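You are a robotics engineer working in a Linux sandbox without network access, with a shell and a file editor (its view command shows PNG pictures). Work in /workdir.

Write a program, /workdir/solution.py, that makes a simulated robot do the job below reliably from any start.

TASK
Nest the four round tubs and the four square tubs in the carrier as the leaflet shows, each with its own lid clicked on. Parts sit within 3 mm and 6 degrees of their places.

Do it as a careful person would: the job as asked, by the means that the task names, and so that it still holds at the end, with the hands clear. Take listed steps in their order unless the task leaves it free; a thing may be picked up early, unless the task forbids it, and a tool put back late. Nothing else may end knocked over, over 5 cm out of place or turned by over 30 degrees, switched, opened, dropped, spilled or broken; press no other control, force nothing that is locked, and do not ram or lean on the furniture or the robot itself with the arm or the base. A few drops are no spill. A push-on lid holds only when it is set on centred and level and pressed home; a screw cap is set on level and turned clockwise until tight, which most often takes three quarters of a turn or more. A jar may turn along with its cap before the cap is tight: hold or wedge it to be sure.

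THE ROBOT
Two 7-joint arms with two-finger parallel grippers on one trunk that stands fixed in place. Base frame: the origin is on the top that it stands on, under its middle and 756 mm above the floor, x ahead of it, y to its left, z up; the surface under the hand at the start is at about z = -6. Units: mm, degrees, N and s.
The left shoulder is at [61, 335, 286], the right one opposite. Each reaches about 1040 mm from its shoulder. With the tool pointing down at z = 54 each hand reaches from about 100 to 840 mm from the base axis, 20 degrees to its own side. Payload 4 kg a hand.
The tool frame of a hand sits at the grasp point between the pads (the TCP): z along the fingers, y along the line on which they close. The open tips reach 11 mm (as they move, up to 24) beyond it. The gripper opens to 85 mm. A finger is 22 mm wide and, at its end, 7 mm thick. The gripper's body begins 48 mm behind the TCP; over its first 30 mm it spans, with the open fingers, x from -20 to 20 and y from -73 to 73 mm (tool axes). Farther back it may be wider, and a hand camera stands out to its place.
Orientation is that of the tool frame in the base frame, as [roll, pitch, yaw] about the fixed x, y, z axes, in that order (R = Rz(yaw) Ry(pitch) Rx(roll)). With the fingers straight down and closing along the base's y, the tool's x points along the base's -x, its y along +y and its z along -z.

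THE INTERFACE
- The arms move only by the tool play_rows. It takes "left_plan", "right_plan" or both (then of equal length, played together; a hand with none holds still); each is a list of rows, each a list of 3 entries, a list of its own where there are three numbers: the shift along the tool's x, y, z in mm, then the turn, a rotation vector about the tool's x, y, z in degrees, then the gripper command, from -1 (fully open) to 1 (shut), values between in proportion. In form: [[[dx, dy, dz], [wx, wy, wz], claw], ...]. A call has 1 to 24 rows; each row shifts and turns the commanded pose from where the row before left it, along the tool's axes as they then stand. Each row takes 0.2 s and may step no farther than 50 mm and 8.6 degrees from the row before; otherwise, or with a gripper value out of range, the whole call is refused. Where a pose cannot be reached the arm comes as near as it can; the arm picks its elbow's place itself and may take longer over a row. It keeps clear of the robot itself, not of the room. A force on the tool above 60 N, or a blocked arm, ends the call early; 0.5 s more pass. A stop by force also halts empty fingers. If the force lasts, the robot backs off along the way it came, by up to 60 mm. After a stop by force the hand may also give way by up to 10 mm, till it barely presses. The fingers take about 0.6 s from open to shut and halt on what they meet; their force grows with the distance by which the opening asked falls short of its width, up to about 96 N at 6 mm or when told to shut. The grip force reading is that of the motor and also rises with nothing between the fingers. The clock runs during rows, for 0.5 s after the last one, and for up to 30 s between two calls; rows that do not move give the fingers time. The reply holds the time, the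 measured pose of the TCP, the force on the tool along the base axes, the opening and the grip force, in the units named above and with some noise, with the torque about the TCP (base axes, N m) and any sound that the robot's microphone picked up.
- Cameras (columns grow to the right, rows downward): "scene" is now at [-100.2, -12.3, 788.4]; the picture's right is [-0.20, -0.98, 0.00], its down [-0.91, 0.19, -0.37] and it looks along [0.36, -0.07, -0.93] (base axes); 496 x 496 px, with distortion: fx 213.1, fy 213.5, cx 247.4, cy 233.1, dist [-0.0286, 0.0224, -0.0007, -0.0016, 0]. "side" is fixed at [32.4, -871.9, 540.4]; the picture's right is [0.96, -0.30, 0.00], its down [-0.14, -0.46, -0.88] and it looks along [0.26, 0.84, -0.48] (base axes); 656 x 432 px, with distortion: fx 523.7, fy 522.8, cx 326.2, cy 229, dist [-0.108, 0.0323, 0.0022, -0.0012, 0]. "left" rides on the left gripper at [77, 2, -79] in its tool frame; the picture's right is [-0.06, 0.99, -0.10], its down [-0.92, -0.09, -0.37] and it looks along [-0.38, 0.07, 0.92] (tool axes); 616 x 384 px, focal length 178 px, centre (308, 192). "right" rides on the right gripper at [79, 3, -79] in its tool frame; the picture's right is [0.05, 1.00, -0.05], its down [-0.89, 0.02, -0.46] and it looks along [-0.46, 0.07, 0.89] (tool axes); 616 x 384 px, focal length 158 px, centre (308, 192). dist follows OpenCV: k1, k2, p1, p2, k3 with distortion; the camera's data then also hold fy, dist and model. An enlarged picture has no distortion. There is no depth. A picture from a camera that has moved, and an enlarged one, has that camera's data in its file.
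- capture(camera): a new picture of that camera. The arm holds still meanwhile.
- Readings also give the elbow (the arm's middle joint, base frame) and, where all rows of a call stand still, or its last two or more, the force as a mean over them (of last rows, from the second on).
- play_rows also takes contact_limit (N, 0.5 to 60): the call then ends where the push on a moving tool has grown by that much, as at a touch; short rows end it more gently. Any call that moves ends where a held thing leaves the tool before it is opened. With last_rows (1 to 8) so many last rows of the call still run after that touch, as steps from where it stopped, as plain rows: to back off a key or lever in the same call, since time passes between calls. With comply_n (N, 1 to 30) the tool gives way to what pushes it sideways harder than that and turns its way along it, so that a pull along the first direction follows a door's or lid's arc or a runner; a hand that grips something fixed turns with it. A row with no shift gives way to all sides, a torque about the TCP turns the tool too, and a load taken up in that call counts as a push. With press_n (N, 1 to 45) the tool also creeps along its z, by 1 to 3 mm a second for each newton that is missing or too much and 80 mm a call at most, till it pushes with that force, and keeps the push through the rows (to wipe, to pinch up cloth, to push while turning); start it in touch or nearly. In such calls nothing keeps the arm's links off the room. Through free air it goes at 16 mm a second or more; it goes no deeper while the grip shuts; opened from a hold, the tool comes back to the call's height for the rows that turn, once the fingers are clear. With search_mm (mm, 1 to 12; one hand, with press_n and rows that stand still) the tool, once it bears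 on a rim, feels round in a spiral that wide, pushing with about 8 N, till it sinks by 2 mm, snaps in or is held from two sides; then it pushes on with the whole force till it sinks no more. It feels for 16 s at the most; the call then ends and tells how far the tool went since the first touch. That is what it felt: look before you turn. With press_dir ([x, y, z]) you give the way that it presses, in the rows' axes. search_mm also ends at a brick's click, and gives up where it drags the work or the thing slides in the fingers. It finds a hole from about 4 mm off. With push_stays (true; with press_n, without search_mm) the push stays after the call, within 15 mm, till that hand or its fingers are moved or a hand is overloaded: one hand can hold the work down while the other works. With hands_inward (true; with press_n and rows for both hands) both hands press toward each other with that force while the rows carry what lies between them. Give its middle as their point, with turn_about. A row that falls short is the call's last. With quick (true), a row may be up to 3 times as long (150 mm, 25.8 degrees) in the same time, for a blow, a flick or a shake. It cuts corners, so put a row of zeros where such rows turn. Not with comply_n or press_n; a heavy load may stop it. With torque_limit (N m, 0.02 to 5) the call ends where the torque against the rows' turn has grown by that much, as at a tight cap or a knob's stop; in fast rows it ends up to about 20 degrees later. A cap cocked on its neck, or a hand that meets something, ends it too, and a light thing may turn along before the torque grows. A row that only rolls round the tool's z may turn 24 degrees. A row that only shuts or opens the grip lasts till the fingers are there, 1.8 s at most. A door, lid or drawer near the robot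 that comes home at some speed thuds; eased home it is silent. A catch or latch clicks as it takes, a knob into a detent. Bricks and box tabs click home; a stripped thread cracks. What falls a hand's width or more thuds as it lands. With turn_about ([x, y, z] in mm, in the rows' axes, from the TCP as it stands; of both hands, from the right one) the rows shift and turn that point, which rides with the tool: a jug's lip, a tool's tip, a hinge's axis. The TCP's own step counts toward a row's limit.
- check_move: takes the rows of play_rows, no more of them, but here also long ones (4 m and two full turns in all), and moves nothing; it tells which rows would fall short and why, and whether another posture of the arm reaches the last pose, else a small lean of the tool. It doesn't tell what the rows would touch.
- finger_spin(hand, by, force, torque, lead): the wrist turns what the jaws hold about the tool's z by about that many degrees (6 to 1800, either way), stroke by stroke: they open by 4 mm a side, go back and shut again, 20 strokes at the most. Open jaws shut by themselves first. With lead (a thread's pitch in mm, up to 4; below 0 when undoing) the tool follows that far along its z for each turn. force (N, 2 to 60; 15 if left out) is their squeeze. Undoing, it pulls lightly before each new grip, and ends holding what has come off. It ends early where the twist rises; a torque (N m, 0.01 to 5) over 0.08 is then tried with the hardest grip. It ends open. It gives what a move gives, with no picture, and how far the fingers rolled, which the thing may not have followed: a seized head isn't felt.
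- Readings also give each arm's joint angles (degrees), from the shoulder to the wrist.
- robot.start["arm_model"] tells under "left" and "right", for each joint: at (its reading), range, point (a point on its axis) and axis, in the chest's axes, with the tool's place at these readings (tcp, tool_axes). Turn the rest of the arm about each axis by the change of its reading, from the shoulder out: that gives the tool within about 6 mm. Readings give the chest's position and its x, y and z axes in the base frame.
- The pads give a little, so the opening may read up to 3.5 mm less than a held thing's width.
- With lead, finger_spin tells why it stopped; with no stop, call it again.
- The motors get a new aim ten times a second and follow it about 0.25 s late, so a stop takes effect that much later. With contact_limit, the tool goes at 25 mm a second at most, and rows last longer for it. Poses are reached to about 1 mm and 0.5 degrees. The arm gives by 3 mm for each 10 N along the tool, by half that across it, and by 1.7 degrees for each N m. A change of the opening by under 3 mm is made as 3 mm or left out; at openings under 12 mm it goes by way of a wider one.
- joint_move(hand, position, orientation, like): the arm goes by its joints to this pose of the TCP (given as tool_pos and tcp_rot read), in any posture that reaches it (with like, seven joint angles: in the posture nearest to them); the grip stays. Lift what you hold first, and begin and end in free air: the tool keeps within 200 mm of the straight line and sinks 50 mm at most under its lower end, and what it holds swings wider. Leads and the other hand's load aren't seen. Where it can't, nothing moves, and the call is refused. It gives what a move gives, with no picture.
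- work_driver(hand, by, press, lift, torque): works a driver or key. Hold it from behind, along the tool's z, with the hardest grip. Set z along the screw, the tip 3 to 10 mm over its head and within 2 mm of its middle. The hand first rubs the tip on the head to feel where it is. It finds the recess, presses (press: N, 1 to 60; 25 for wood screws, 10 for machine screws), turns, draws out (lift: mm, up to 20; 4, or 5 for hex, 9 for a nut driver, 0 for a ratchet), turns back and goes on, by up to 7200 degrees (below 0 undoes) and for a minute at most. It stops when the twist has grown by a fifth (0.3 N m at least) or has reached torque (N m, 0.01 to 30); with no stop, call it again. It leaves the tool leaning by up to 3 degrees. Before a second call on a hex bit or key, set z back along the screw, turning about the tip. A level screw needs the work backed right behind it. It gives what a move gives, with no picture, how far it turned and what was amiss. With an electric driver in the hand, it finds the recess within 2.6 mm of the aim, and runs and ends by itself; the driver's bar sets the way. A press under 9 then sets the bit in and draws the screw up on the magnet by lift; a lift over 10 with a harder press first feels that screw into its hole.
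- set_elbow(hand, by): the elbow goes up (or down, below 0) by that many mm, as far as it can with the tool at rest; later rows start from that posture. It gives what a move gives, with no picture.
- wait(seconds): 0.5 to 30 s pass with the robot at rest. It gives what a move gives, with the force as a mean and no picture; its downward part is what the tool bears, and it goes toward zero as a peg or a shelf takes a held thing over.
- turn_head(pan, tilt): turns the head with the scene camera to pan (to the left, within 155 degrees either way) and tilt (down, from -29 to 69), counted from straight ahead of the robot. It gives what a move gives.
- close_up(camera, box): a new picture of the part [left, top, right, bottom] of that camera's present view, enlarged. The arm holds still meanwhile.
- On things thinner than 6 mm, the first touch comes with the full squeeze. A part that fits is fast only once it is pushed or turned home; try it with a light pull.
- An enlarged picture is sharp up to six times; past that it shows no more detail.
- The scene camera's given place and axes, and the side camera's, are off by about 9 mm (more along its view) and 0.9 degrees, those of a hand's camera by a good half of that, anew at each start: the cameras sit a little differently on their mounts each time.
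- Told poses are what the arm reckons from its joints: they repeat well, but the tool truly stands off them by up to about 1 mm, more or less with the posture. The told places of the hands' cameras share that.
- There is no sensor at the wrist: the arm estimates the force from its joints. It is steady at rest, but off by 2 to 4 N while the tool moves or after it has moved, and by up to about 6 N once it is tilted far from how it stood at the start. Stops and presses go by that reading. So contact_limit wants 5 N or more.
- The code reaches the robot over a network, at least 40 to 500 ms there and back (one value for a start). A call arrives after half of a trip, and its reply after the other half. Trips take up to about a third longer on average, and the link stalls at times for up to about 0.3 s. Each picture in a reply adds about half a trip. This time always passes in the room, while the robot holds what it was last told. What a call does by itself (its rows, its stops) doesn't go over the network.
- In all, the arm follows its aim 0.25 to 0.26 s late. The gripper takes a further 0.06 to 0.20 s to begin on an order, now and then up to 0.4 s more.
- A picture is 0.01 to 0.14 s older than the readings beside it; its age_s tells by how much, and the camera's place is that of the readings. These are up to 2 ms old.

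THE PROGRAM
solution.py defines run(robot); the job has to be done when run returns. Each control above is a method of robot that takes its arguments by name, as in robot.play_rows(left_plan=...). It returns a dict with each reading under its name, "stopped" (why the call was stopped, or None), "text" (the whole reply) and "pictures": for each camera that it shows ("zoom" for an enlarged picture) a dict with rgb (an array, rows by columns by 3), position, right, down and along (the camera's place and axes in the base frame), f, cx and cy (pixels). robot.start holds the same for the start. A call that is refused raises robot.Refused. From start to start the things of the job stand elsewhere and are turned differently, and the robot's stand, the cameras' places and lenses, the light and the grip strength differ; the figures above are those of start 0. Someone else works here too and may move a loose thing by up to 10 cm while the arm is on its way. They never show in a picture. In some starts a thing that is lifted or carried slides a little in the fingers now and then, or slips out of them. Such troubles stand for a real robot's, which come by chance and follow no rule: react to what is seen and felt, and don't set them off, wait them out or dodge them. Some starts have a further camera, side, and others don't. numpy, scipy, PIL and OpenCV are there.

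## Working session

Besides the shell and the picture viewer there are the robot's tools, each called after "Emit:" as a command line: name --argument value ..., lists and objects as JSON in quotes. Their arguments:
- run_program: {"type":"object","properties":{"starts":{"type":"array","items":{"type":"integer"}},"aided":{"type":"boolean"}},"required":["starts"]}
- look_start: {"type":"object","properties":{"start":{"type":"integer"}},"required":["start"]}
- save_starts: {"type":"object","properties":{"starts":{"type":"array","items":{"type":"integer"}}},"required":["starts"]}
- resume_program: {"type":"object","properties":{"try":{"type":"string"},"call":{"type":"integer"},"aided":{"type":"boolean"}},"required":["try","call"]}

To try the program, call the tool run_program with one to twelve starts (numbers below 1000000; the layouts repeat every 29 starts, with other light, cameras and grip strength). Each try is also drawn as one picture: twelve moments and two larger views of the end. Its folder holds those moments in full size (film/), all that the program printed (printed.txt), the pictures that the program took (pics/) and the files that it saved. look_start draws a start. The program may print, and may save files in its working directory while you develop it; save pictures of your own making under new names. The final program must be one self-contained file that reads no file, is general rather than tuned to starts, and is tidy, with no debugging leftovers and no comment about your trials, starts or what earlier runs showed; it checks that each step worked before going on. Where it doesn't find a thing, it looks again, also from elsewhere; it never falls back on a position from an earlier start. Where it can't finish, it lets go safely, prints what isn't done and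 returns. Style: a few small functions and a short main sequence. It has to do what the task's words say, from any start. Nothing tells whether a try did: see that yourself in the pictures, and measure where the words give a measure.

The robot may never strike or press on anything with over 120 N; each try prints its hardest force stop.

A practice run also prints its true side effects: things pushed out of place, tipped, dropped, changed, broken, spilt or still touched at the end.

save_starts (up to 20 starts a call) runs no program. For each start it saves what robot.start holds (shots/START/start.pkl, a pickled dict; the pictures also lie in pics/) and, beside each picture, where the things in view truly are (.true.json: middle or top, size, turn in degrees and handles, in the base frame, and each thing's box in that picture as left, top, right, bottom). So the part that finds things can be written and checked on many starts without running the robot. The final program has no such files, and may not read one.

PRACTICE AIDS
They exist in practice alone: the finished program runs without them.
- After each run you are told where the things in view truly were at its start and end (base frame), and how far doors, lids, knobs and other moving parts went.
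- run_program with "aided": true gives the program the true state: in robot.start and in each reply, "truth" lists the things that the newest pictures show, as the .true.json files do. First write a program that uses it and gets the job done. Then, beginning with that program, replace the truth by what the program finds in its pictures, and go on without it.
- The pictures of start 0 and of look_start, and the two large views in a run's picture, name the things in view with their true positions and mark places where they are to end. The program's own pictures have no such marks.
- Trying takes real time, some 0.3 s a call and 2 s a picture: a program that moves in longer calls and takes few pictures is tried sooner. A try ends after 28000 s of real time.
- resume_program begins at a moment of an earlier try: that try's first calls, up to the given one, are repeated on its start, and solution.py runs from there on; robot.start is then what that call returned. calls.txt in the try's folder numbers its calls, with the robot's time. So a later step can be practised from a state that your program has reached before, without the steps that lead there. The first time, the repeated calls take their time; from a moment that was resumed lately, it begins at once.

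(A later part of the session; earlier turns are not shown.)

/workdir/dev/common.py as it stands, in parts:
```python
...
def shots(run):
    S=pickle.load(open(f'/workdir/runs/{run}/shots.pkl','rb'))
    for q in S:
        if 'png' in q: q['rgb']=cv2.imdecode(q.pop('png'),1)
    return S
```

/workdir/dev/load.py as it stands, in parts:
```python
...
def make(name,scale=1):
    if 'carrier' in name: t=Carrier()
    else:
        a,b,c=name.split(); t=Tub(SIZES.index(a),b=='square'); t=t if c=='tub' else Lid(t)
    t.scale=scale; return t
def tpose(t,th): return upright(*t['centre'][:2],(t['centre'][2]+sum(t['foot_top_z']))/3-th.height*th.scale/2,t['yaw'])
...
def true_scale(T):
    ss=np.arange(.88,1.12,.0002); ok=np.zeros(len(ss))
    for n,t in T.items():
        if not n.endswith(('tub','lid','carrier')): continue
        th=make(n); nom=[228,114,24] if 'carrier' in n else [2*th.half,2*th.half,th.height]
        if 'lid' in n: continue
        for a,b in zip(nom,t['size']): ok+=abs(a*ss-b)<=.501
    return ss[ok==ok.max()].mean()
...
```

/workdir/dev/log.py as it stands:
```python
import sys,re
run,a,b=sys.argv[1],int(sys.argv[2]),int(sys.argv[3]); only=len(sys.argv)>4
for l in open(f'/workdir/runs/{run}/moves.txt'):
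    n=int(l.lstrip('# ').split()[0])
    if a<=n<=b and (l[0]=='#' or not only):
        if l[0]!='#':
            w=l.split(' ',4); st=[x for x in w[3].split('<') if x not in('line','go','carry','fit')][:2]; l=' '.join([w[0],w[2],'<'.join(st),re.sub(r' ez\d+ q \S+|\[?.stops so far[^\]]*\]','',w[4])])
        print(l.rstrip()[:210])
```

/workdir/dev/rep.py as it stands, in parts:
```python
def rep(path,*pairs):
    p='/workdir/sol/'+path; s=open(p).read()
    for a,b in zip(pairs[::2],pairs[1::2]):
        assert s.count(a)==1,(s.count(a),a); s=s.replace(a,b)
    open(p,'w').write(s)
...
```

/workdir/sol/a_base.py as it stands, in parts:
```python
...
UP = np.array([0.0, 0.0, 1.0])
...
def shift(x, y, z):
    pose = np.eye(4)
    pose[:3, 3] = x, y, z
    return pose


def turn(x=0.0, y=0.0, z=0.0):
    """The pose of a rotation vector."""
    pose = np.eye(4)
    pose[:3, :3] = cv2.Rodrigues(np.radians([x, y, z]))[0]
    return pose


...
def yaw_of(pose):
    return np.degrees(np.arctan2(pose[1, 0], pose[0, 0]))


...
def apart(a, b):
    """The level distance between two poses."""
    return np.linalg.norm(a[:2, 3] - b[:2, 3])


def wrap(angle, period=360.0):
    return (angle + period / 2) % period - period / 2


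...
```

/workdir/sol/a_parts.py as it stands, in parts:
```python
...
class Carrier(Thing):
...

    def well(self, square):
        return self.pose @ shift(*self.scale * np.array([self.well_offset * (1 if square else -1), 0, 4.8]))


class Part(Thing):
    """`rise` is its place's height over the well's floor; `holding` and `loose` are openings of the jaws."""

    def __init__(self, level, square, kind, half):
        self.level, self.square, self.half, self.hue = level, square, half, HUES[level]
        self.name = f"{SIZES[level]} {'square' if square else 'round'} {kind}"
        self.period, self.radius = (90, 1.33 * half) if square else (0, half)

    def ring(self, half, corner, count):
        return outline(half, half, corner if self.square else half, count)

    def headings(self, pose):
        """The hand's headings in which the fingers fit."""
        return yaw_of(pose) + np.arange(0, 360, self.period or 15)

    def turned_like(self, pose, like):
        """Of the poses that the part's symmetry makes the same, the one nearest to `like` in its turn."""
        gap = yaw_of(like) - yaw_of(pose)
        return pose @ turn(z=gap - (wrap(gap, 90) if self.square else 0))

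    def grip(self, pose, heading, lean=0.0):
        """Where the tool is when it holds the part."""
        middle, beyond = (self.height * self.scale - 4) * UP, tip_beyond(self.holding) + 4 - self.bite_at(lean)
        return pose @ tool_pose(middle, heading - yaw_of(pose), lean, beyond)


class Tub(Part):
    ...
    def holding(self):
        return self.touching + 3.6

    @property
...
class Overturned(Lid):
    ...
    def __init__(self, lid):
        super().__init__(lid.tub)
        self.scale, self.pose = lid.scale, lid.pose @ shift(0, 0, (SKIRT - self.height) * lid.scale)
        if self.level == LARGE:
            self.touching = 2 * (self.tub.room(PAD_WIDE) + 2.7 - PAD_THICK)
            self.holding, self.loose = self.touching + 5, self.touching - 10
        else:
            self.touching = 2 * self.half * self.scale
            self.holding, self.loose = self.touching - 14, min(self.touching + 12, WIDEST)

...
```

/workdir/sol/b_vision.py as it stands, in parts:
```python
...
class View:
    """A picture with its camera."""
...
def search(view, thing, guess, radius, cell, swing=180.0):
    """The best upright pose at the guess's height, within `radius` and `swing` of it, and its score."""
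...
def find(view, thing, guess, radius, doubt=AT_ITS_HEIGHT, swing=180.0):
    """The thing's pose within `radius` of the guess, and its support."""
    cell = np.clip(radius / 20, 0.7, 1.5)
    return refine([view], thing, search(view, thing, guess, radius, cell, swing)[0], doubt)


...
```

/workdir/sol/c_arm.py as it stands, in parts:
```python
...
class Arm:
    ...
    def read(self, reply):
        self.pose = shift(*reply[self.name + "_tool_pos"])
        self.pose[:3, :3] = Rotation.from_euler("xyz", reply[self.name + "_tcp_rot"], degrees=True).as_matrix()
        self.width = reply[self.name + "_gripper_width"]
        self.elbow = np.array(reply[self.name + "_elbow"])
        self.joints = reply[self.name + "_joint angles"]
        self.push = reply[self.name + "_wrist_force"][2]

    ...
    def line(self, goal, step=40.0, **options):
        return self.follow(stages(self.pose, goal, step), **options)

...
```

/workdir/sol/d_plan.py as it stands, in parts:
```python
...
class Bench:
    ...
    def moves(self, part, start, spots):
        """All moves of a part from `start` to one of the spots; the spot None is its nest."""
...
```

```bash
cd /workdir; python3 dev/pics.py 2 1.0 022_start26:338,022_start26:344 2>&1 | tail -2; cat dev/pics.py dev/load.py
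```

```text
    ^^^^^^
ValueError: too many values to unpack (expected 2)
import sys; sys.path.insert(0,'/workdir/dev')
from common import *
# pics.py cols scale run:call,call ...
ims=[]
for a in sys.argv[3:]:
    run,cs=a.split(':'); S=pickle.load(open(f'/workdir/runs/{run}/shots.pkl','rb'))
    for c in cs.split(','):
        q=min(S,key=lambda q:abs(q['call']-int(c))); im=cv2.imdecode(q['png'],1); im=np.clip(im*min(2,130/im.mean()),0,255).astype(np.uint8)
        im=cv2.resize(im,None,fx=float(sys.argv[2]),fy=float(sys.argv[2]),interpolation=cv2.INTER_AREA); cv2.putText(im,f"{run[9:]}:{q['call']}",(4,16),0,.55,(255,0,0),2); ims.append(im)
save('a.png',mosaic(ims,int(sys.argv[1])))
import sys,glob; sys.path.insert(0,'/workdir/dev')
from common import *
for _f in sorted(glob.glob('/workdir/sol/*.py')): exec(compile(open(_f).read(),_f,'exec'))
np.set_printoptions(precision=2,suppress=True,linewidth=200)
def make(name,scale=1):
    if 'carrier' in name: t=Carrier()
    else:
        a,b,c=name.split(); t=Tub(SIZES.index(a),b=='square'); t=t if c=='tub' else Lid(t)
    t.scale=scale; return t
def tpose(t,th): return upright(*t['centre'][:2],(t['centre'][2]+sum(t['foot_top_z']))/3-th.height*th.scale/2,t['yaw'])
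def draw(v,th,pose,sc=1.5,sight=True,gain=1.3):
    im=cv2.resize(np.clip(v.rgb*gain,0,255).astype(np.uint8),None,fx=sc,fy=sc,interpolation=cv2.INTER_CUBIC)
    s=Sighting(v,th,pose,1.5)
    for p,q,w in zip(v.project(apply(pose,s.points*th.scale)),s.pixels,s.weights):
        if abs(p).max()<5000:
            cv2.circle(im,tuple((p*sc).astype(int)),1 if sc>1 else 0,(255,0,0),-1)
            if w>.1 and sight: cv2.circle(im,tuple((q*sc).astype(int)),0,(0,255,0),-1)
    return im
def geofit(ALL,keys,its=3):
  for it in range(its):
    SS=[Sighting(v,C,C.pose,1.5) for v,C in ALL]
    def f(x):
        G.update(zip(keys,x)); out=[]
        for s in SS:
            s.points=np.concatenate([c.points for c in s.thing.contours_from(s.view,s.thing.pose,120)]); out.append(s.misfit(s.thing.pose,.3))
        return np.concatenate(out)
    r=least_squares(f,[G[k] for k in keys]); f(r.x); print(keys,r.x,np.mean([s.support(s.thing.pose) for s in SS]))
def true_scale(T):
    ss=np.arange(.88,1.12,.0002); ok=np.zeros(len(ss))
    for n,t in T.items():
        if not n.endswith(('tub','lid','carrier')): continue
        th=make(n); nom=[228,114,24] if 'carrier' in n else [2*th.half,2*th.half,th.height]
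        if 'lid' in n: continue
        for a,b in zip(nom,t['size']): ok+=abs(a*ss-b)<=.501
    return ss[ok==ok.max()].mean()
def hovers(starts=(0,2,5,6,10,13,24)):
    cal=pickle.load(open('/tmp/cal.pkl','rb')); out=[]
    for st in starts:
        S=shots(f'009_start{st}')[2:]; T=S[0]['truth']; s=true_scale(truth(st)); cy=T['tub carrier']['centre'][1]
        for i,h in enumerate(('left','right')):
            Q=[q for q in S if q['hand']==h][10:]
            N=[n for n,t in T.items() if 'carrier' not in n and (t['centre'][1]>cy)==(i==0)]
            zs=np.mean([tpose(T[n],make(n,s))[2,3] for n in N])
            for q,n in zip(Q,N):
                th=make(n,s); th.true=th.pose=at_height(tpose(T[n],th),zs); th.st=st; th.h=h; out.append((View(q,cal[st,h][0]),th))
    return out
def shot_at(run,call,_C={}):
    if run not in _C: _C[run]=pickle.load(open(f'/workdir/runs/{run}/shots.pkl','rb'))
    q=dict(min(_C[run],key=lambda q:abs(q['call']-call))); q['rgb']=cv2.imdecode(q['png'],1); q['scale']=true_scale(_C[run][0]['truth']); return q
```

```bash
cd /workdir; python3 dev/pics.py 2 1.0 022_start26:338,344; python3 - <<'E'
import glob,re,sys
sys.path.insert(0,'/workdir/dev')
from load import *
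for f in sorted(glob.glob('/workdir/runs/01[5-8]_*/moves.txt')+glob.glob('/workdir/runs/022_*/moves.txt')):
    L=open(f).read().split('\n'); part=None; out=[]; sc=None
    for i,l in enumerate(L):
        if l.startswith('#') and ' cal ' in l: sc=float(l.split('] ')[1].split()[1])
        m=re.match(r'# \d+ move (\w+ \w+ \w+)',l)
        if m: part=m.group(1)
        if part and part.startswith('tiny') and part.endswith('tub') and 'jaws<grasp' in l:
            ws=[re.search(r' w(\S+)',x).group(1) for x in L[i:i+3] if x[0]!='#']
            out.append(part[5]+'%.1f:'%make(part,sc).holding+'/'.join(ws))
    print(f.split('/')[3],sc,' '.join(out))
E
```

```text
015_start1 1.04 r10.3:9.2/9.2/9.2 s12.7:12.4/12.4/12.4
015_start11 0.94 r6.5:4.4/4.4/4.4 s9.2:10.1/10.1/10.1
015_start12 1.02 s12.0:11.7/11.7/11.7 r9.5:9.6/9.9/9.9 r9.5:9.6/9.6/9.6
015_start2 1.02 s12.0:11.6/11.6/11.6 r9.5:9.7/9.7/10.0
015_start3 1.05 r10.7:10.4/10.4/10.4 s13.0:12.5/12.5/12.5
015_start4 0.93 s8.9:9.6/9.6/9.6 r6.1:4.8/4.8/4.8 r6.1:4.8/4.8/4.8
015_start7 1.06 
015_start8 0.94 r6.5:4.5/4.5/4.5 s9.2:10.1/10.1/10.1
016_start4 None 
016_start8 None 
017_start1 1.04 r10.3:9.2/9.2/9.2 s12.7:12.4/12.4/12.4
017_start12 1.02 s12.0:11.7/11.7/11.7 r9.5:9.6/9.9/9.9 r9.5:9.6/9.6/9.6
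017_start14 0.93 s8.9:8.8/8.8/8.8 r6.1:4.5/4.5/4.5
017_start15 1.02 r9.5:9.6/9.9/9.9 s12.0:11.5/11.5/11.5 s12.0:11.5/11.5/11.5
017_start16 0.96 s9.9:9.6/9.9/9.9 r7.3:7.8/7.8/7.8 r7.3:8.1/8.1/8.1
017_start17 0.93 s8.9:9.6/9.6/9.6 r6.1:4.8/4.8/4.4
017_start7 1.06 r11.0:10.9/10.9/10.9 s13.4:12.8/12.8/12.8 s13.4:12.8/12.8/12.8
018_start18 0.97 r7.7:7.6/7.6/7.6 s10.2:9.7/9.7/9.7
018_start19 1.0 r8.8:9.8/9.8/9.8 s11.3:10.5/10.5/10.5 s11.3:10.5/10.5/10.5
018_start21 1.01 s11.7:11.5/11.5/11.5 r9.2:9.7/9.7/9.9 r9.2:9.9/9.9/9.9
018_start22 0.94 s9.2:9.7/9.7/9.7 r6.5:4.4/4.8/4.8
018_start23 0.96 r7.3:6.0/6.0/6.0 s9.9:9.6/9.6/9.6 s9.9:9.6/9.6/9.6
018_start25 0.93 s8.9:7.5/7.5/7.5 r6.1:4.3/4.3/4.3 r6.1:4.3/4.3/4.3
018_start26 0.95 r6.9:4.8/4.8/4.5 s9.6:9.5/9.5/9.5
018_start27 0.95 r6.9:4.5/4.5/4.5 s9.6:9.9/9.9/9.9
018_start28 0.98 s10.6:10.7/10.7/10.7 r8.0:8.0/8.0/8.0 r8.0:7.6/8.0/8.0
018_start34 1.01 r9.2:9.2/9.2/9.2 s11.7:11.5/11.5/11.5
018_start35 1.02 r9.5:9.6/9.6/9.6 s12.0:11.6/11.6/11.6
018_start39 0.93 
022_start1 1.04 r10.3:9.2/9.2/9.2 s12.7:12.4/12.4/12.4 s12.7:28.0/28.0/28.0
022_start12 1.02 s12.0:11.7/11.7/11.7 r9.5:9.6/9.9/9.9 r9.5:9.6/9.6/9.6
022_start22 0.94 s9.2:9.7/9.7/9.7 r6.5:4.4/4.8/4.8
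022_start26 0.95 r6.9:4.5/4.8/5.9
022_start3 1.06 r11.0:10.4/10.4/10.4 s13.4:12.5/12.5/12.5
022_start9 0.97 r7.7:7.5/7.5/8.1 s10.2:9.6/9.6/9.6 s10.2:9.6/9.6/9.6
```

View /workdir/view/a.png

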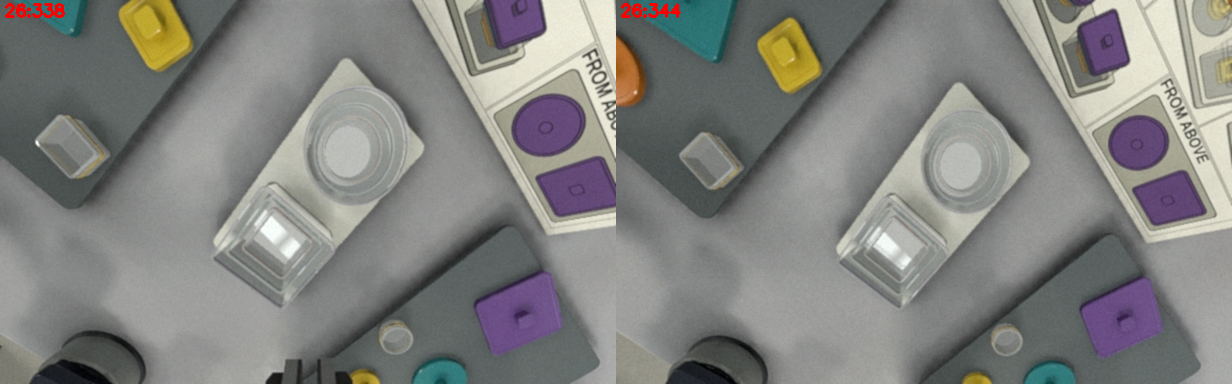

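```bash
cd /workdir && python3 dev/log.py 022_start9 569 640 | grep -v "error\|nest " | cut -c1-215 | awk 'NR<70'
```

```text
569 l _faulty<travel [285.8,51,171.4] [180,0.1,-116.2] F[0.6,-3.9,-2.5] w6.5 ([267,34,34.0],-27,109)
570 l _faulty<travel [285.8,51,171.4] [180,0.1,-116.2] F[0.6,-3.9,-2.5] w6.5 ([267,34,34.0],-27,109)
# 570 TROUBLE tiny square lid it slipped out of the fingers
571 l _faulty<rise [285.3,51.3,261.9] [-179.8,0.1,-116.2] F[0.7,-2.9,-2.1] w6.5 ([267,34,34.0],-27,109)
572 l _faulty<travel [246.8,72.9,259.6] [-179.8,0.3,-54.2] F[0.9,-3.3,-1.4] w6.5 ([267,34,34.0],-27,109)
# 573 seek carrier 0.47 at[275.9,32.2,2.0] ERR[-0.1,1.2,-0.0] a-0.3
574 l _faulty<travel [330.5,67,259.4] [179.6,0.3,-44.2] F[-0.6,-2.1,-0.2] w6.5 ([267,34,34.0],-27,109)
# 575 seek tiny square lid 0.38 76.34 at[271.7,28.5,59.4] ERR[4.7,-5.5,25.4] a13.8 TILT109
576 l _faulty<travel [265.6,47,258.9] [-179.5,-0.3,-54.0] F[1.2,-1.1,0.0] w6.5 ([267,34,34.0],-27,109)
577 l _faulty<settle [265.9,46.5,171.1] [179.7,0,-54.2] F[0.1,-3.4,0.2] w6.5 ([267,34,34.0],-27,109)
579 l _faulty<travel [257,25.1,171.4] [-179.8,0.1,-138.8] F[2.6,-3,-2.2] w6.5 ([267,34,34.0],-27,109)
581 l _faulty<travel [283.8,45.6,170.8] [-179.9,0.2,2.8] F[0.8,-3.2,-2.1] w6.5 ([267,34,34.0],-27,109)
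582 l _faulty<travel [288.9,49.4,170.9] [-180,0.3,31.0] F[0.5,-3.6,-0.7] w6.5 ([267,34,34.0],-27,109)
# 583 seek2 tiny square lid 0.12 43.68 at[305.3,85.4,35.5] ERR[38.3,51.4,1.5] a7.7 TILT109
584 l _faulty<rise [288.5,49.4,260.4] [-180,0.2,31.0] F[2.8,-2.1,-1.9] w6.5 ([267,34,34.0],-27,109)
585 l _faulty<travel [166.8,77.6,260.8] [-180,0.1,-67.2] F[1.7,-1.2,-1.2] w6.5 ([267,34,34.0],-27,109)
# 586 seek tiny square lid 0.30 38.69 at[298.3,83.6,47.8] ERR[31.3,49.6,13.8] a-35.0 TILT109
587 l _faulty<travel [290.6,83.5,260.8] [-179.9,0.1,-46.9] F[0.8,-2.6,-0.4] w6.5 ([267,34,34.0],-27,109)
588 l _faulty<settle [292.9,84.5,170.5] [179.8,-0.1,-46.5] F[0.5,-1.8,-1.9] w6.5 ([267,34,34.0],-27,109)
590 l _faulty<travel [284.6,62.5,170.6] [-179.8,0.1,-131.9] F[1.5,-2,-1.2] w6.5 ([267,34,34.0],-27,109)
592 l _faulty<travel [309,84.9,170.4] [179.9,0.3,9.7] F[0.5,-4.2,-2.5] w6.5 ([267,34,34.0],-27,109)
593 l _faulty<travel [314.2,88.9,170.5] [-179.8,0.1,38.4] F[0.1,-1.8,-1.1] w6.5 ([267,34,34.0],-27,109)
# 594 seek2 tiny square lid 0.18 35.23 at[300.7,85.9,38.5] ERR[33.7,51.9,4.5] a-23.2 TILT109
595 r _faulty<travel [146.5,-138,331.3] [-180,0.1,-37.9] F[1.1,-0.2,-0.4] w26.0 ([267,34,34.0],-27,109)
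596 r _faulty<settle [146.8,-137.4,260.0] [179.9,0.2,-37.9] F[1.7,-0.2,-1.3] w26.0 ([267,34,34.0],-27,109)
# 597 seek tiny square lid 0.54 8.82 at[253.6,-261.1,104.5] ERR[-13.4,-295.1,70.5] a44.1 TILT109
598 r _faulty<travel [247.6,-258.8,261.3] [180,-0.3,5.1] F[2,0.4,-0.3] w26.0 ([267,34,34.0],-27,109)
599 r _faulty<settle [247.3,-258.6,169.9] [179.9,0.3,5.0] F[0.6,-1.2,0.1] w26.0 ([267,34,34.0],-27,109)
601 r _faulty<travel [261.4,-277.6,170.4] [-179.6,0,-65.0] F[0.5,0.5,-0.4] w26.0 ([267,34,34.0],-27,109)
603 r _faulty<travel [251.1,-246.1,170.3] [-180,0.1,76.9] F[0.9,0.2,0.2] w26.0 ([267,34,34.0],-27,109)
604 r _faulty<travel [248.3,-239.7,170.2] [179.9,0.3,105.2] F[0.8,-1.2,-0.4] w26.0 ([267,34,34.0],-27,109)
# 605 seek2 tiny square lid 0.14 0.00 at[286.0,-277.0,81.9] ERR[19.0,-311.0,47.9] a43.5 TILT109
606 r _faulty<rise [248.8,-239.7,261.3] [179.9,0.2,105.2] F[1.6,-0.5,-2.1] w26.0 ([267,34,34.0],-27,109)
607 r _faulty<travel [252.6,-271.4,260.2] [180,0.3,-36.6] F[1.6,-0.3,-1.4] w26.0 ([267,34,34.0],-27,109)
608 r _faulty<travel [254.9,-284.4,259.9] [-180,0,-98.2] F[0.9,-0.5,0.9] w26.0 ([267,34,34.0],-27,109)
# 609 seek tiny square lid 0.67 0.00 at[260.5,-304.6,102.0] ERR[-6.5,-338.6,68.0] a43.8 TILT109
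610 r _faulty<travel [258,-301.9,260.3] [-179.7,0.2,-7.6] F[1.2,0.3,-0.3] w26.0 ([267,34,34.0],-27,109)
611 r _faulty<settle [258.2,-302.3,170.2] [179.8,0.2,-8.2] F[-0.2,-1.5,0.2] w26.0 ([267,34,34.0],-27,109)
613 r _faulty<travel [264.7,-324.7,170.2] [-179.8,-0.2,-77.5] F[0.2,-0.1,-1.1] w26.0 ([267,34,34.0],-27,109)
615 r _faulty<travel [261.3,-290.8,170.5] [-179.6,-0.3,64.1] F[1.3,-0.9,-0.4] w26.0 ([267,34,34.0],-27,109)
616 r _faulty<travel [260.2,-284.6,170.3] [-179.9,-0.4,92.2] F[-0.1,-0.2,0.6] w26.0 ([267,34,34.0],-27,109)
# 617 seek2 tiny square lid 0.18 0.00 at[287.3,-293.6,79.0] ERR[20.3,-327.6,45.0] a43.5 TILT109
618 r _faulty<rise [260.5,-283.4,260.6] [179.9,-0.3,92.2] F[1.8,-0.6,-0.9] w26.0 ([267,34,34.0],-27,109)
619 r _faulty<travel [315.5,-346.3,260.5] [-180,0.1,-3.6] F[0,0.7,-1.4] w26.0 ([267,34,34.0],-27,109)
# 620 seek tiny square lid 0.65 0.00 at[299.1,-301.6,96.9] ERR[32.1,-335.6,62.9] a43.7 TILT109
621 r _faulty<travel [288.7,-299.4,260.9] [179.8,-0.2,-8.2] F[2,0.4,-0.6] w26.0 ([267,34,34.0],-27,109)
622 r _faulty<settle [288.8,-299.7,170.0] [-179.9,0.3,-8.1] F[1.3,0.8,0.1] w26.0 ([267,34,34.0],-27,109)
624 r _faulty<travel [303.3,-321.6,169.8] [180,-0.2,-78.3] F[-1.4,1.3,-1.0] w26.0 ([267,34,34.0],-27,109)
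626 r _faulty<travel [299.3,-287.6,169.8] [180,-0.4,63.5] F[0.4,0.2,-2.7] w26.0 ([267,34,34.0],-27,109)
627 r _faulty<travel [299,-281.4,170.3] [179.8,-0.2,91.7] F[0.9,-0.5,-1.2] w26.0 ([267,34,34.0],-27,109)
# 628 seek2 tiny square lid 0.17 0.00 at[294.2,-293.0,77.6] ERR[27.2,-327.0,43.6] a43.7 TILT109
629 r _faulty<rise [299.3,-282,260.7] [179.7,-0.3,91.6] F[2.1,-1.1,-0.9] w26.0 ([267,34,34.0],-27,109)
630 r _faulty<travel [321.1,-190.5,259.1] [179.8,0.5,28.2] F[1.2,-0.8,-0.4] w26.0 ([267,34,34.0],-27,109)
# 631 seek tiny square lid 0.59 8.92 at[300.0,-252.4,100.7] ERR[33.0,-286.4,66.7] a-44.0 TILT109
632 r _faulty<travel [291.3,-253.4,258.9] [-179.4,-0.3,2.4] F[2.2,0.6,-1.0] w26.0 ([267,34,34.0],-27,109)
633 r _faulty<settle [291.2,-254,170.2] [179.5,0.3,2.8] F[1,0.6,-0.9] w26.0 ([267,34,34.0],-27,109)
635 r _faulty<travel [309.6,-272.1,170.7] [-180,0,-67.6] F[0.6,-0.8,-0.6] w26.0 ([267,34,34.0],-27,109)
637 r _faulty<travel [298.4,-238.9,170.5] [179.8,-0.1,74.7] F[0,-1.2,0.7] w26.0 ([267,34,34.0],-27,109)
638 r _faulty<travel [296.5,-232.9,170.3] [179.6,0,103.1] F[1.8,-0.1,-0.3] w26.0 ([267,34,34.0],-27,109)
# 639 seek2 tiny square lid 0.15 0.00 at[297.9,-276.9,81.2] ERR[30.9,-310.9,47.2] a43.8 TILT109
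640 r _faulty<rise [296.7,-233,330.9] [179.8,-0.3,103.0] F[1.7,-1.1,-1.3] w26.0 ([267,34,34.0],-27,109)
```

```bash
cd /workdir && python3 dev/log.py 022_start12 992 1096 x | cut -c1-200; python3 dev/log.py 022_start12 1086 1096 | cut -c1-200
```

```text
# 993 TROUBLE medium square lid it slipped out of the fingers
# 996 seek carrier 0.27 at[296.2,267.7,6.1] ERR[1.2,-1.3,-0.9] a0.4
# 998 seek medium square lid 0.45 30.41 at[295.3,294.0,87.5] ERR[0.3,1.0,-3.5] a0.4 TILT30
# 1006 seek2 medium square lid 0.33 29.47 at[294.2,293.7,90.2] ERR[-0.8,0.7,-0.8] a0.3 TILT30
# 1094 TROUBLE medium square lid the right hand was stopped in row 6 (right hand): the force on the tool passed its limit at 72 N (the readings are from after the stop); the commanded pose is now the 
1086 l unwind<make_room [321.2,331.3,329.9] [-179.8,-0.1,-0.3] F[2.1,-0.9,-0.8] w8.1 ([295,293,91.0],-141,30)
1087 r _faulty<travel [523.5,-121,329.4] [179.9,-0.1,24.3] F[-0.8,1,1.5] w26.4 ([295,293,91.0],-141,30)
1088 r _faulty<settle [524.9,-120.8,263.5] [179.9,0.3,24.4] F[-2,0.1,2.3] w26.4 ([295,293,91.0],-141,30)
1090 r _faulty<travel [519.8,-301.5,263.7] [180,-0.1,3.3] F[-1.4,-0.2,1.7] w26.4 ([295,293,91.0],-141,30)
1092 r _faulty<travel [523.1,-484.9,262.7] [-179.8,0,-18.1] F[-0.3,-0.7,1.3] w26.4 ([295,293,91.0],-141,30)
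1094 r _faulty<travel [529.4,-582.2,259.0] [174.7,-3.9,-27.0] F[-0.8,1.9,1.8] w26.4 ([295,293,91.0],-141,30)
# 1094 TROUBLE medium square lid the right hand was stopped in row 6 (right hand): the force on the tool passed its limit at 72 N (the readings are from after the stop); the commanded pose is now the 
1095 l _faulty<travel [247.5,254.8,330.0] [-179.9,-0.2,15.2] F[0.7,1.1,-0.6] w8.1 ([295,293,91.0],-141,30)
1096 l _faulty<settle [247.7,254.3,263.9] [179.8,0.2,15.3] F[0.2,-0.1,2.0] w8.1 ([295,293,91.0],-141,30)
```

```bash
cd /workdir && python3 dev/log.py 022_start9 640 726 | grep -v "error\|nest " | grep "^#\|\['\|grasp\|jaws\|lift\|lower" | cut -c1-215 | tail -42; python3 dev/pics.py 3 0.7 022_start12:1002,1004,1006,1093 022_start9:578,580
```

```text
# 651 seek tiny square lid 0.31 31.35 at[264.6,358.3,122.9] ERR[-2.4,324.3,88.9] a32.7 TILT109
# 659 seek2 tiny square lid 0.09 27.13 at[243.5,352.2,94.4] ERR[-23.5,318.2,60.4] a-16.0 TILT109
# 672 seek tiny square lid 0.49 0.00 at[294.4,-237.8,95.3] ERR[27.4,-271.8,61.3] a43.2 TILT109
# 680 seek2 tiny square lid 0.15 0.00 at[295.9,-271.0,81.5] ERR[28.9,-305.0,47.5] a43.7 TILT109
# 685 seek tiny square lid 0.35 81.72 at[343.9,-646.7,95.9] ERR[76.9,-680.7,61.9] a6.3 TILT109
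# 693 seek2 tiny square lid 0.10 36.28 at[327.9,-603.6,94.7] ERR[60.9,-637.6,60.7] a24.5 TILT109
# 698 seek tiny square lid 0.29 54.28 at[310.1,-595.3,71.7] ERR[43.1,-629.3,37.7] a28.0 TILT109
# 706 TROUBLE tiny square lid the right hand does not get to its place
# 709 seek carrier 0.26 at[285.1,27.6,2.0] ERR[9.1,-3.4,-0.0] a10.2
# 715 TROUBLE tiny square lid the left hand was stopped in row 6 (right hand): the held thing left the tool; the commanded pose is now the measured one
# 718 seek carrier 0.30 at[281.1,29.4,2.0] ERR[5.1,-1.6,-0.0] a5.8
# 721 TROUBLE tiny square lid the left hand was stopped in row 3 (right hand): the held thing left the tool; the commanded pose is now the measured one
# 722 TROUBLE tiny square lid the left hand was stopped in row 2 (right hand): the held thing left the tool; the commanded pose is now the measured one
# 724 seek carrier 0.47 at[275.8,32.2,2.0] ERR[-0.2,1.2,-0.0] a-0.3
# 725 TROUBLE tiny square lid the left hand was stopped in row 2 (right hand): the held thing left the tool; the commanded pose is now the measured one
```

View /workdir/view/a.png

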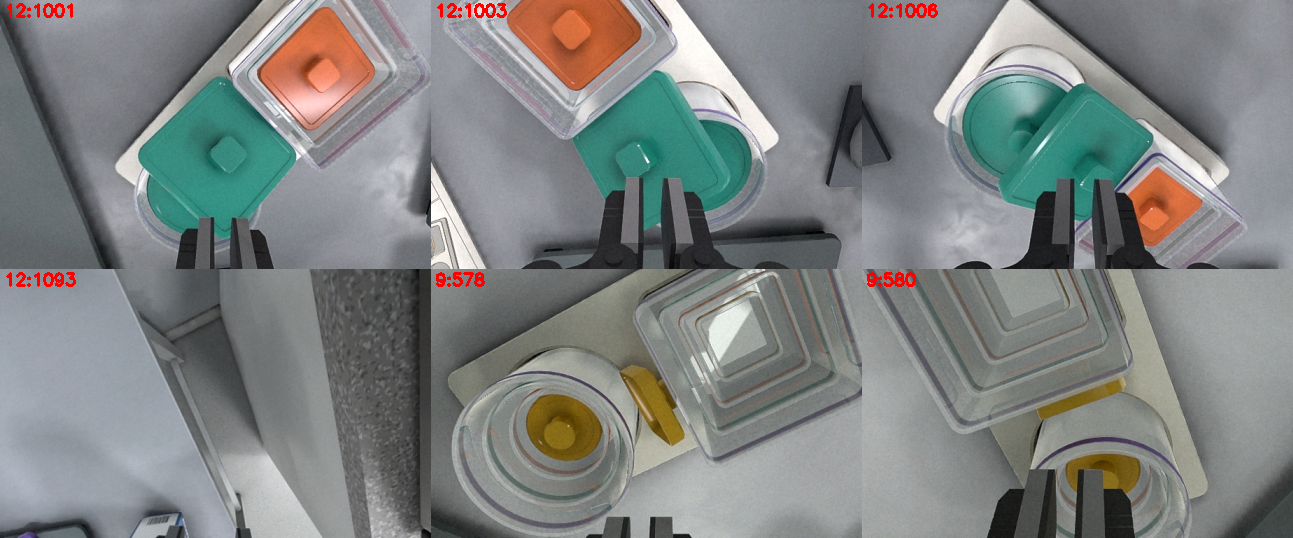

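```bash
cd /workdir && ls runs/022_start12/ runs/022_start12/film shots/12 shots/12/pics 2>/dev/null | head -50
```

```text
runs/022_start12/:
calls.txt
film
film.png
moves.txt
pics
printed.txt
shots.pkl
solution.py

runs/022_start12/film:
00_0s.png
01_59s.png
02_141s.png
03_218s.png
04_422s.png
05_647s.png
06_888s.png
07_1100s.png
08_1504s.png
09_1854s.png
10_2408s.png
11_2616s.png

shots/12:
pics
start.pkl

shots/12/pics:
000_left.json
000_left.png
000_left.true.json
000_right.json
000_right.png
000_right.true.json
000_scene.json
000_scene.png
000_scene.true.json
000_side.json
000_side.png
000_side.true.json
```

```bash
cd /workdir; grep -h "seek2" runs/022_start{1,3,22,12}/moves.txt | cut -c1-130 | awk '!s[$4 $5 $6 $7]++' | head -40; python3 dev/log.py 022_start1 1081 1200 | grep -v "error\|nest " | grep "^#\|\['\|jaws\|lift" | cut -c1-190 | head -40
```

```text
# 506 seek2 tiny round lid 0.24 0.00 at[484.0,595.9,85.6] ERR[138.0,67.9,54.6] TILT14
# 513 seek2 tiny round lid 0.79 16.65 at[346.8,528.2,31.2] ERR[0.8,0.2,0.2] TILT14
# 649 seek2 small square lid 0.83 0.00 at[354.5,-32.8,25.6] ERR[0.5,0.2,0.6] a0.1
# 739 seek2 small round lid 0.58 0.00 at[325.3,132.7,57.1] ERR[0.3,0.7,0.1]
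# 848 seek2 medium round lid 0.77 0.00 at[297.9,-53.5,25.3] ERR[0.9,-0.5,0.3]
# 947 seek2 medium square lid 0.66 16.01 at[295.3,373.7,15.9] ERR[0.3,0.7,0.9] a0.1 TILT15
# 1104 seek2 large square lid 0.55 0.00 at[154.5,145.7,18.4]
# 507 seek2 tiny round lid 0.77 0.00 at[249.2,327.8,28.9] ERR[-0.8,0.8,-0.1]
# 549 seek2 tiny round lid 0.67 0.00 at[251.4,229.4,39.3] ERR[-0.6,1.4,0.3]
# 632 seek2 small round lid 0.52 0.00 at[335.2,-50.6,60.9] ERR[0.2,0.4,-1.1]
# 820 seek2 medium square lid 0.63 0.00 at[188.2,-115.3,7.7] ERR[0.2,-0.3,-0.3] a-0.9
# 912 seek2 large square lid 0.66 0.00 at[351.8,173.3,29.1]
# 988 seek2 large round lid 0.50 15.66 at[304.8,-153.9,20.7] ERR[0.8,0.1,-0.3] TILT15
# 478 seek2 tiny round lid 0.82 0.00 at[249.9,607.4,29.6] ERR[-0.1,0.4,-0.4]
# 657 seek2 small round lid 0.69 1.94 at[216.9,-0.8,30.0] ERR[-0.1,0.2,-0.0]
# 815 seek2 medium round lid 0.60 24.45 at[225.2,210.1,21.2] ERR[0.2,0.1,-0.8] TILT23
# 924 seek2 medium square lid 0.58 0.00 at[280.1,-70.7,30.0] ERR[-0.9,0.3,0.0] a-0.0
# 1043 seek2 large round lid 0.60 0.00 at[307.3,-5.0,29.9] ERR[-0.7,-0.0,-0.1]
# 1117 seek2 large square lid 0.67 0.00 at[382.0,390.8,29.6]
# 376 seek2 tiny square tub 0.90 0.00 at[243.2,681.9,27.8] ERR[0.2,-0.1,-1.2] a-0.2
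# 564 seek2 tiny round lid 0.81 0.00 at[318.8,-155.6,26.3] ERR[0.8,-0.6,0.3]
# 649 seek2 small square lid 0.70 25.10 at[257.9,176.9,20.5] ERR[-4.1,-3.1,12.5] a0.1 TILT156
# 839 seek2 small round lid 0.59 0.00 at[259.8,313.9,55.6] ERR[-0.2,-0.1,-1.4]
# 917 seek2 medium round lid 0.52 0.00 at[245.2,168.6,5.0] ERR[0.2,-0.4,0.0]
# 1006 seek2 medium square lid 0.33 29.47 at[294.2,293.7,90.2] ERR[-0.8,0.7,-0.8] a0.3 TILT30
# 1113 seek2 medium square lid 0.29 28.35 at[293.8,294.2,90.2] ERR[-1.2,1.2,-0.8] a0.4 TILT30
# 1258 seek2 medium square lid 0.18 27.52 at[292.9,295.3,88.1] ERR[-2.1,2.3,-2.9] a2.1 TILT30
# 1333 seek2 medium square lid 0.34 29.41 at[294.1,293.8,90.3] ERR[-0.9,0.8,-0.7] a0.3 TILT30
# 1445 seek2 medium square lid 0.28 27.94 at[293.5,294.3,90.4] ERR[-1.5,1.3,-0.6] a0.4 TILT30
# 1082 TROUBLE large square lid it slipped out of the fingers
# 1085 seek carrier 0.51 at[325.2,194.2,5.5] ERR[0.2,0.2,-0.5] a-0.0
# 1096 seek large square lid 0.51 0.00 at[154.7,145.3,18.9]
# 1104 seek2 large square lid 0.55 0.00 at[154.5,145.7,18.4]
# 1104 move large square lid 1.02 right 0 81.03 90.49 False
1108 r _faulty<jaws [284,-460,330.5] [180,-0.1,-30.0] F[-1,0,-1.1] w25.6
# 1111 see large square lid 0.57 at[155.0,145.5,18.0]
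# 1113 see large square lid 0.57 at[154.8,145.2,17.7]
1116 r _faulty<jaws [155.2,144.9,45.4] [179.8,-0.1,80.8] F[-1,0,0.3] w7.6
1117 r _faulty<jaws [155.2,144.8,45.3] [179.8,-0.1,80.8] F[-1,0,0.3] w26.4
# 1117 turn over large square lid right 0 81.01
1123 r _faulty<jaws [320.3,-329.1,330.4] [179.9,-0.1,0.0] F[-1.9,0.3,-2.2] w68.0
# 1128 see large square lid 0.62 at[154.9,145.3,5.9]
# 1130 see large square lid 0.50 at[154.8,145.0,5.7]
1140 r _faulty<jaws [154.4,145.9,25.1] [-180,-0.2,80.8] F[-1.2,1.4,-1.2] w83.6
1141 r _faulty<lift [155.3,143.3,32.9] [179.7,0.2,80.8] F[-1.1,0.3,-0.9] w83.6
# 1143 held large square lid 0.48 0.50 0.54 [0.3,1.3,3.8] at[155.8,143.7,148.3]
1144 r _faulty<rise [155.7,144.4,329.5] [179.8,0.3,80.8] F[-1.7,-0.3,-0.8] w82.8  ['heard: thud']
1150 l _faulty<jaws [319.4,330.7,331.6] [-179.9,-0.1,0.1] F[-1.6,-0.1,2.5] w26.4
1155 l _faulty<jaws [430.1,17.2,329.7] [90.1,-0.3,-0.3] F[0.4,0.8,0.9] w6.8
1156 l _faulty<jaws [430.1,17.2,329.7] [90.1,-0.3,-0.3] F[0.4,0.8,0.9] w26.0
# 1156 TROUBLE large square lid the fingers find no hold
# 1157 held large square lid 0.05 0.06 88.80 [-0.3,-0.4,1.0] at[431.2,-13.5,330.0]
# 1157 TROUBLE large square lid it is not in the fingers
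# 1162 seek carrier 0.48 at[325.2,194.6,5.5] ERR[0.2,0.6,-0.5] a-0.1
# 1174 seek large square lid 0.52 13.32 at[130.8,54.2,17.8]
# 1182 seek2 large square lid 0.55 13.22 at[130.5,54.4,17.9]
# 1182 move large square lid 23.95 right -12 -9.27 90.00 True
1186 r _faulty<jaws [320.2,-329.8,330.5] [179.8,0,0.1] F[-2.3,1.4,0.1] w26.4
# 1189 see large square lid 0.68 at[130.9,54.2,17.7]
# 1191 see large square lid 0.64 at[130.4,54.2,17.5]
1195 r _faulty<jaws [129.3,56.6,45.6] [173.9,0.1,-10.5] F[-1.9,-0.8,1.0] w16.4
1196 r _faulty<lift [129.2,57.4,60.4] [174,0.1,-10.5] F[-1.7,0.4,-1.5] w16.4
# 1198 held large square lid 0.66 0.66 13.10 [-0.1,0.8,-0.4] at[130.5,53.4,136.5]
```

```bash
cd /workdir && cat dev/rep.py && cat > /tmp/e.py <<'E'
from rep import *
rep('sol/a_parts.py','''        return self.touching + 3.6
''','''        return max(self.touching + 3.8, 8.0)
''')
rep('sol/a_parts.py','self.touching + 5, self.touching - 10','self.touching + 8, self.touching - 10')
rep('sol/a_parts.py','''class Part(Thing):
''','''class Laden(Carrier):
    """The carrier together with the outermost part of each nest."""

    def __init__(self, carrier, outermost):
        self.scale, self.outermost = carrier.scale, outermost

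    def contours(self, eye, count):
        edge, *wells = super().contours(eye, count)
        found = [edge] + [wells[square] for square in (False, True) if square not in self.outermost]
        for square, part in self.outermost.items():
            foot = self.floor(square) + part.rise * UP
            found += [line._replace(points=line.points + foot) for line in part.contours(eye - foot, count // 2)]
        return found


class Part(Thing):
''')
rep('sol/a_parts.py','''    def well(self, square):
        return self.pose @ shift(*self.scale * np.array([self.well_offset * (1 if square else -1), 0, 4.8]))
''','''    def floor(self, square):
        return np.array([self.well_offset * (1 if square else -1), 0, 4.8])

    def well(self, square):
        return self.pose @ shift(*self.scale * self.floor(square))
''')
E
PYTHONPATH=dev python3 /tmp/e.py; cat > dev/laden.py <<'E'
import sys; sys.path.insert(0,'/workdir/dev')
from load import *
import time
rng=np.random.default_rng(0)
for d in sorted(glob.glob('/workdir/runs/01[578]_*')+glob.glob('/workdir/runs/022_*')):
    run=d.split('/')[-1]
    try: S=pickle.load(open(d+'/shots.pkl','rb'))
    except Exception: continue
    Q=[q for q in S if 'seek_carrier' in q['stack']]
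    if not Q: continue
    sc=true_scale(S[0]['truth']); out=[]
    for q in Q[:5]:
        q=dict(q); q['rgb']=cv2.imdecode(q['png'],1); v=View(q,q['error']); T=q['truth']; C=make('carrier',sc); C.pose=tpose(T['tub carrier'],C); om={}
        for sq in (False,True):
            for kind in('tub','lid'):
                n=f"large {'square' if sq else 'round'} {kind}"
                if n in T and np.hypot(*(C.well(sq)[:2,3]-T[n]['centre'][:2]))<8: om[sq]=make(n,sc)
        M=Laden(C,om); g=shift(*rng.uniform(-70,70,2),0)@C.pose@turn(z=rng.uniform(-25,25)); t=time.time()
        p,s0=search(v,M,g,120,3.0,60); p,s=find(v,M,p,8,swing=4)
        pw,sw=find(v,M,search(v,M,shift(150,0,0)@C.pose,60,3.0,60)[0],8,swing=4)
        out.append('%d:%.2f/%.2f e%.1f a%.1f (%.2f)'%(len(om),s0,s,apart(p,C.pose),wrap(yaw_of(p)-yaw_of(C.pose)),sw))
    print(run,' | '.join(out),flush=True)
E
python3 dev/laden.py
```

```text
def rep(path,*pairs):
    p='/workdir/sol/'+path; s=open(p).read()
    for a,b in zip(pairs[::2],pairs[1::2]):
        assert s.count(a)==1,(s.count(a),a); s=s.replace(a,b)
    open(p,'w').write(s)
def cut(path,a,b,new):
    p='/workdir/sol/'+path; s=open(p).read(); assert s.count(a)==1,(s.count(a),a)
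    i=s.index(a); j=s.index(b,i+len(a)) if b else len(s)
    open(p,'w').write(s[:i]+new+s[j:])Traceback (most recent call last):
  File "/tmp/e.py", line 2, in <module>
    rep('sol/a_parts.py','''        return self.touching + 3.6
    ~~~^^^^^^^^^^^^^^^^^^^^^^^^^^^^^^^^^^^^^^^^^^^^^^^^^^^^^^^
    ''','''        return max(self.touching + 3.8, 8.0)
    ^^^^^^^^^^^^^^^^^^^^^^^^^^^^^^^^^^^^^^^^^^^^^^^^^^^
    ''')
    ^^^^
  File "/workdir/dev/rep.py", line 2, in rep
    p='/workdir/sol/'+path; s=open(p).read()
                              ~~~~^^^
FileNotFoundError: [Errno 2] No such file or directory: '/workdir/sol/sol/a_parts.py'
Traceback (most recent call last):
  File "/workdir/dev/laden.py", line 18, in <module>
    M=Laden(C,om); g=shift(*rng.uniform(-70,70,2),0)@C.pose@turn(z=rng.uniform(-25,25)); t=time.time()
      ^^^^^
NameError: name 'Laden' is not defined
```

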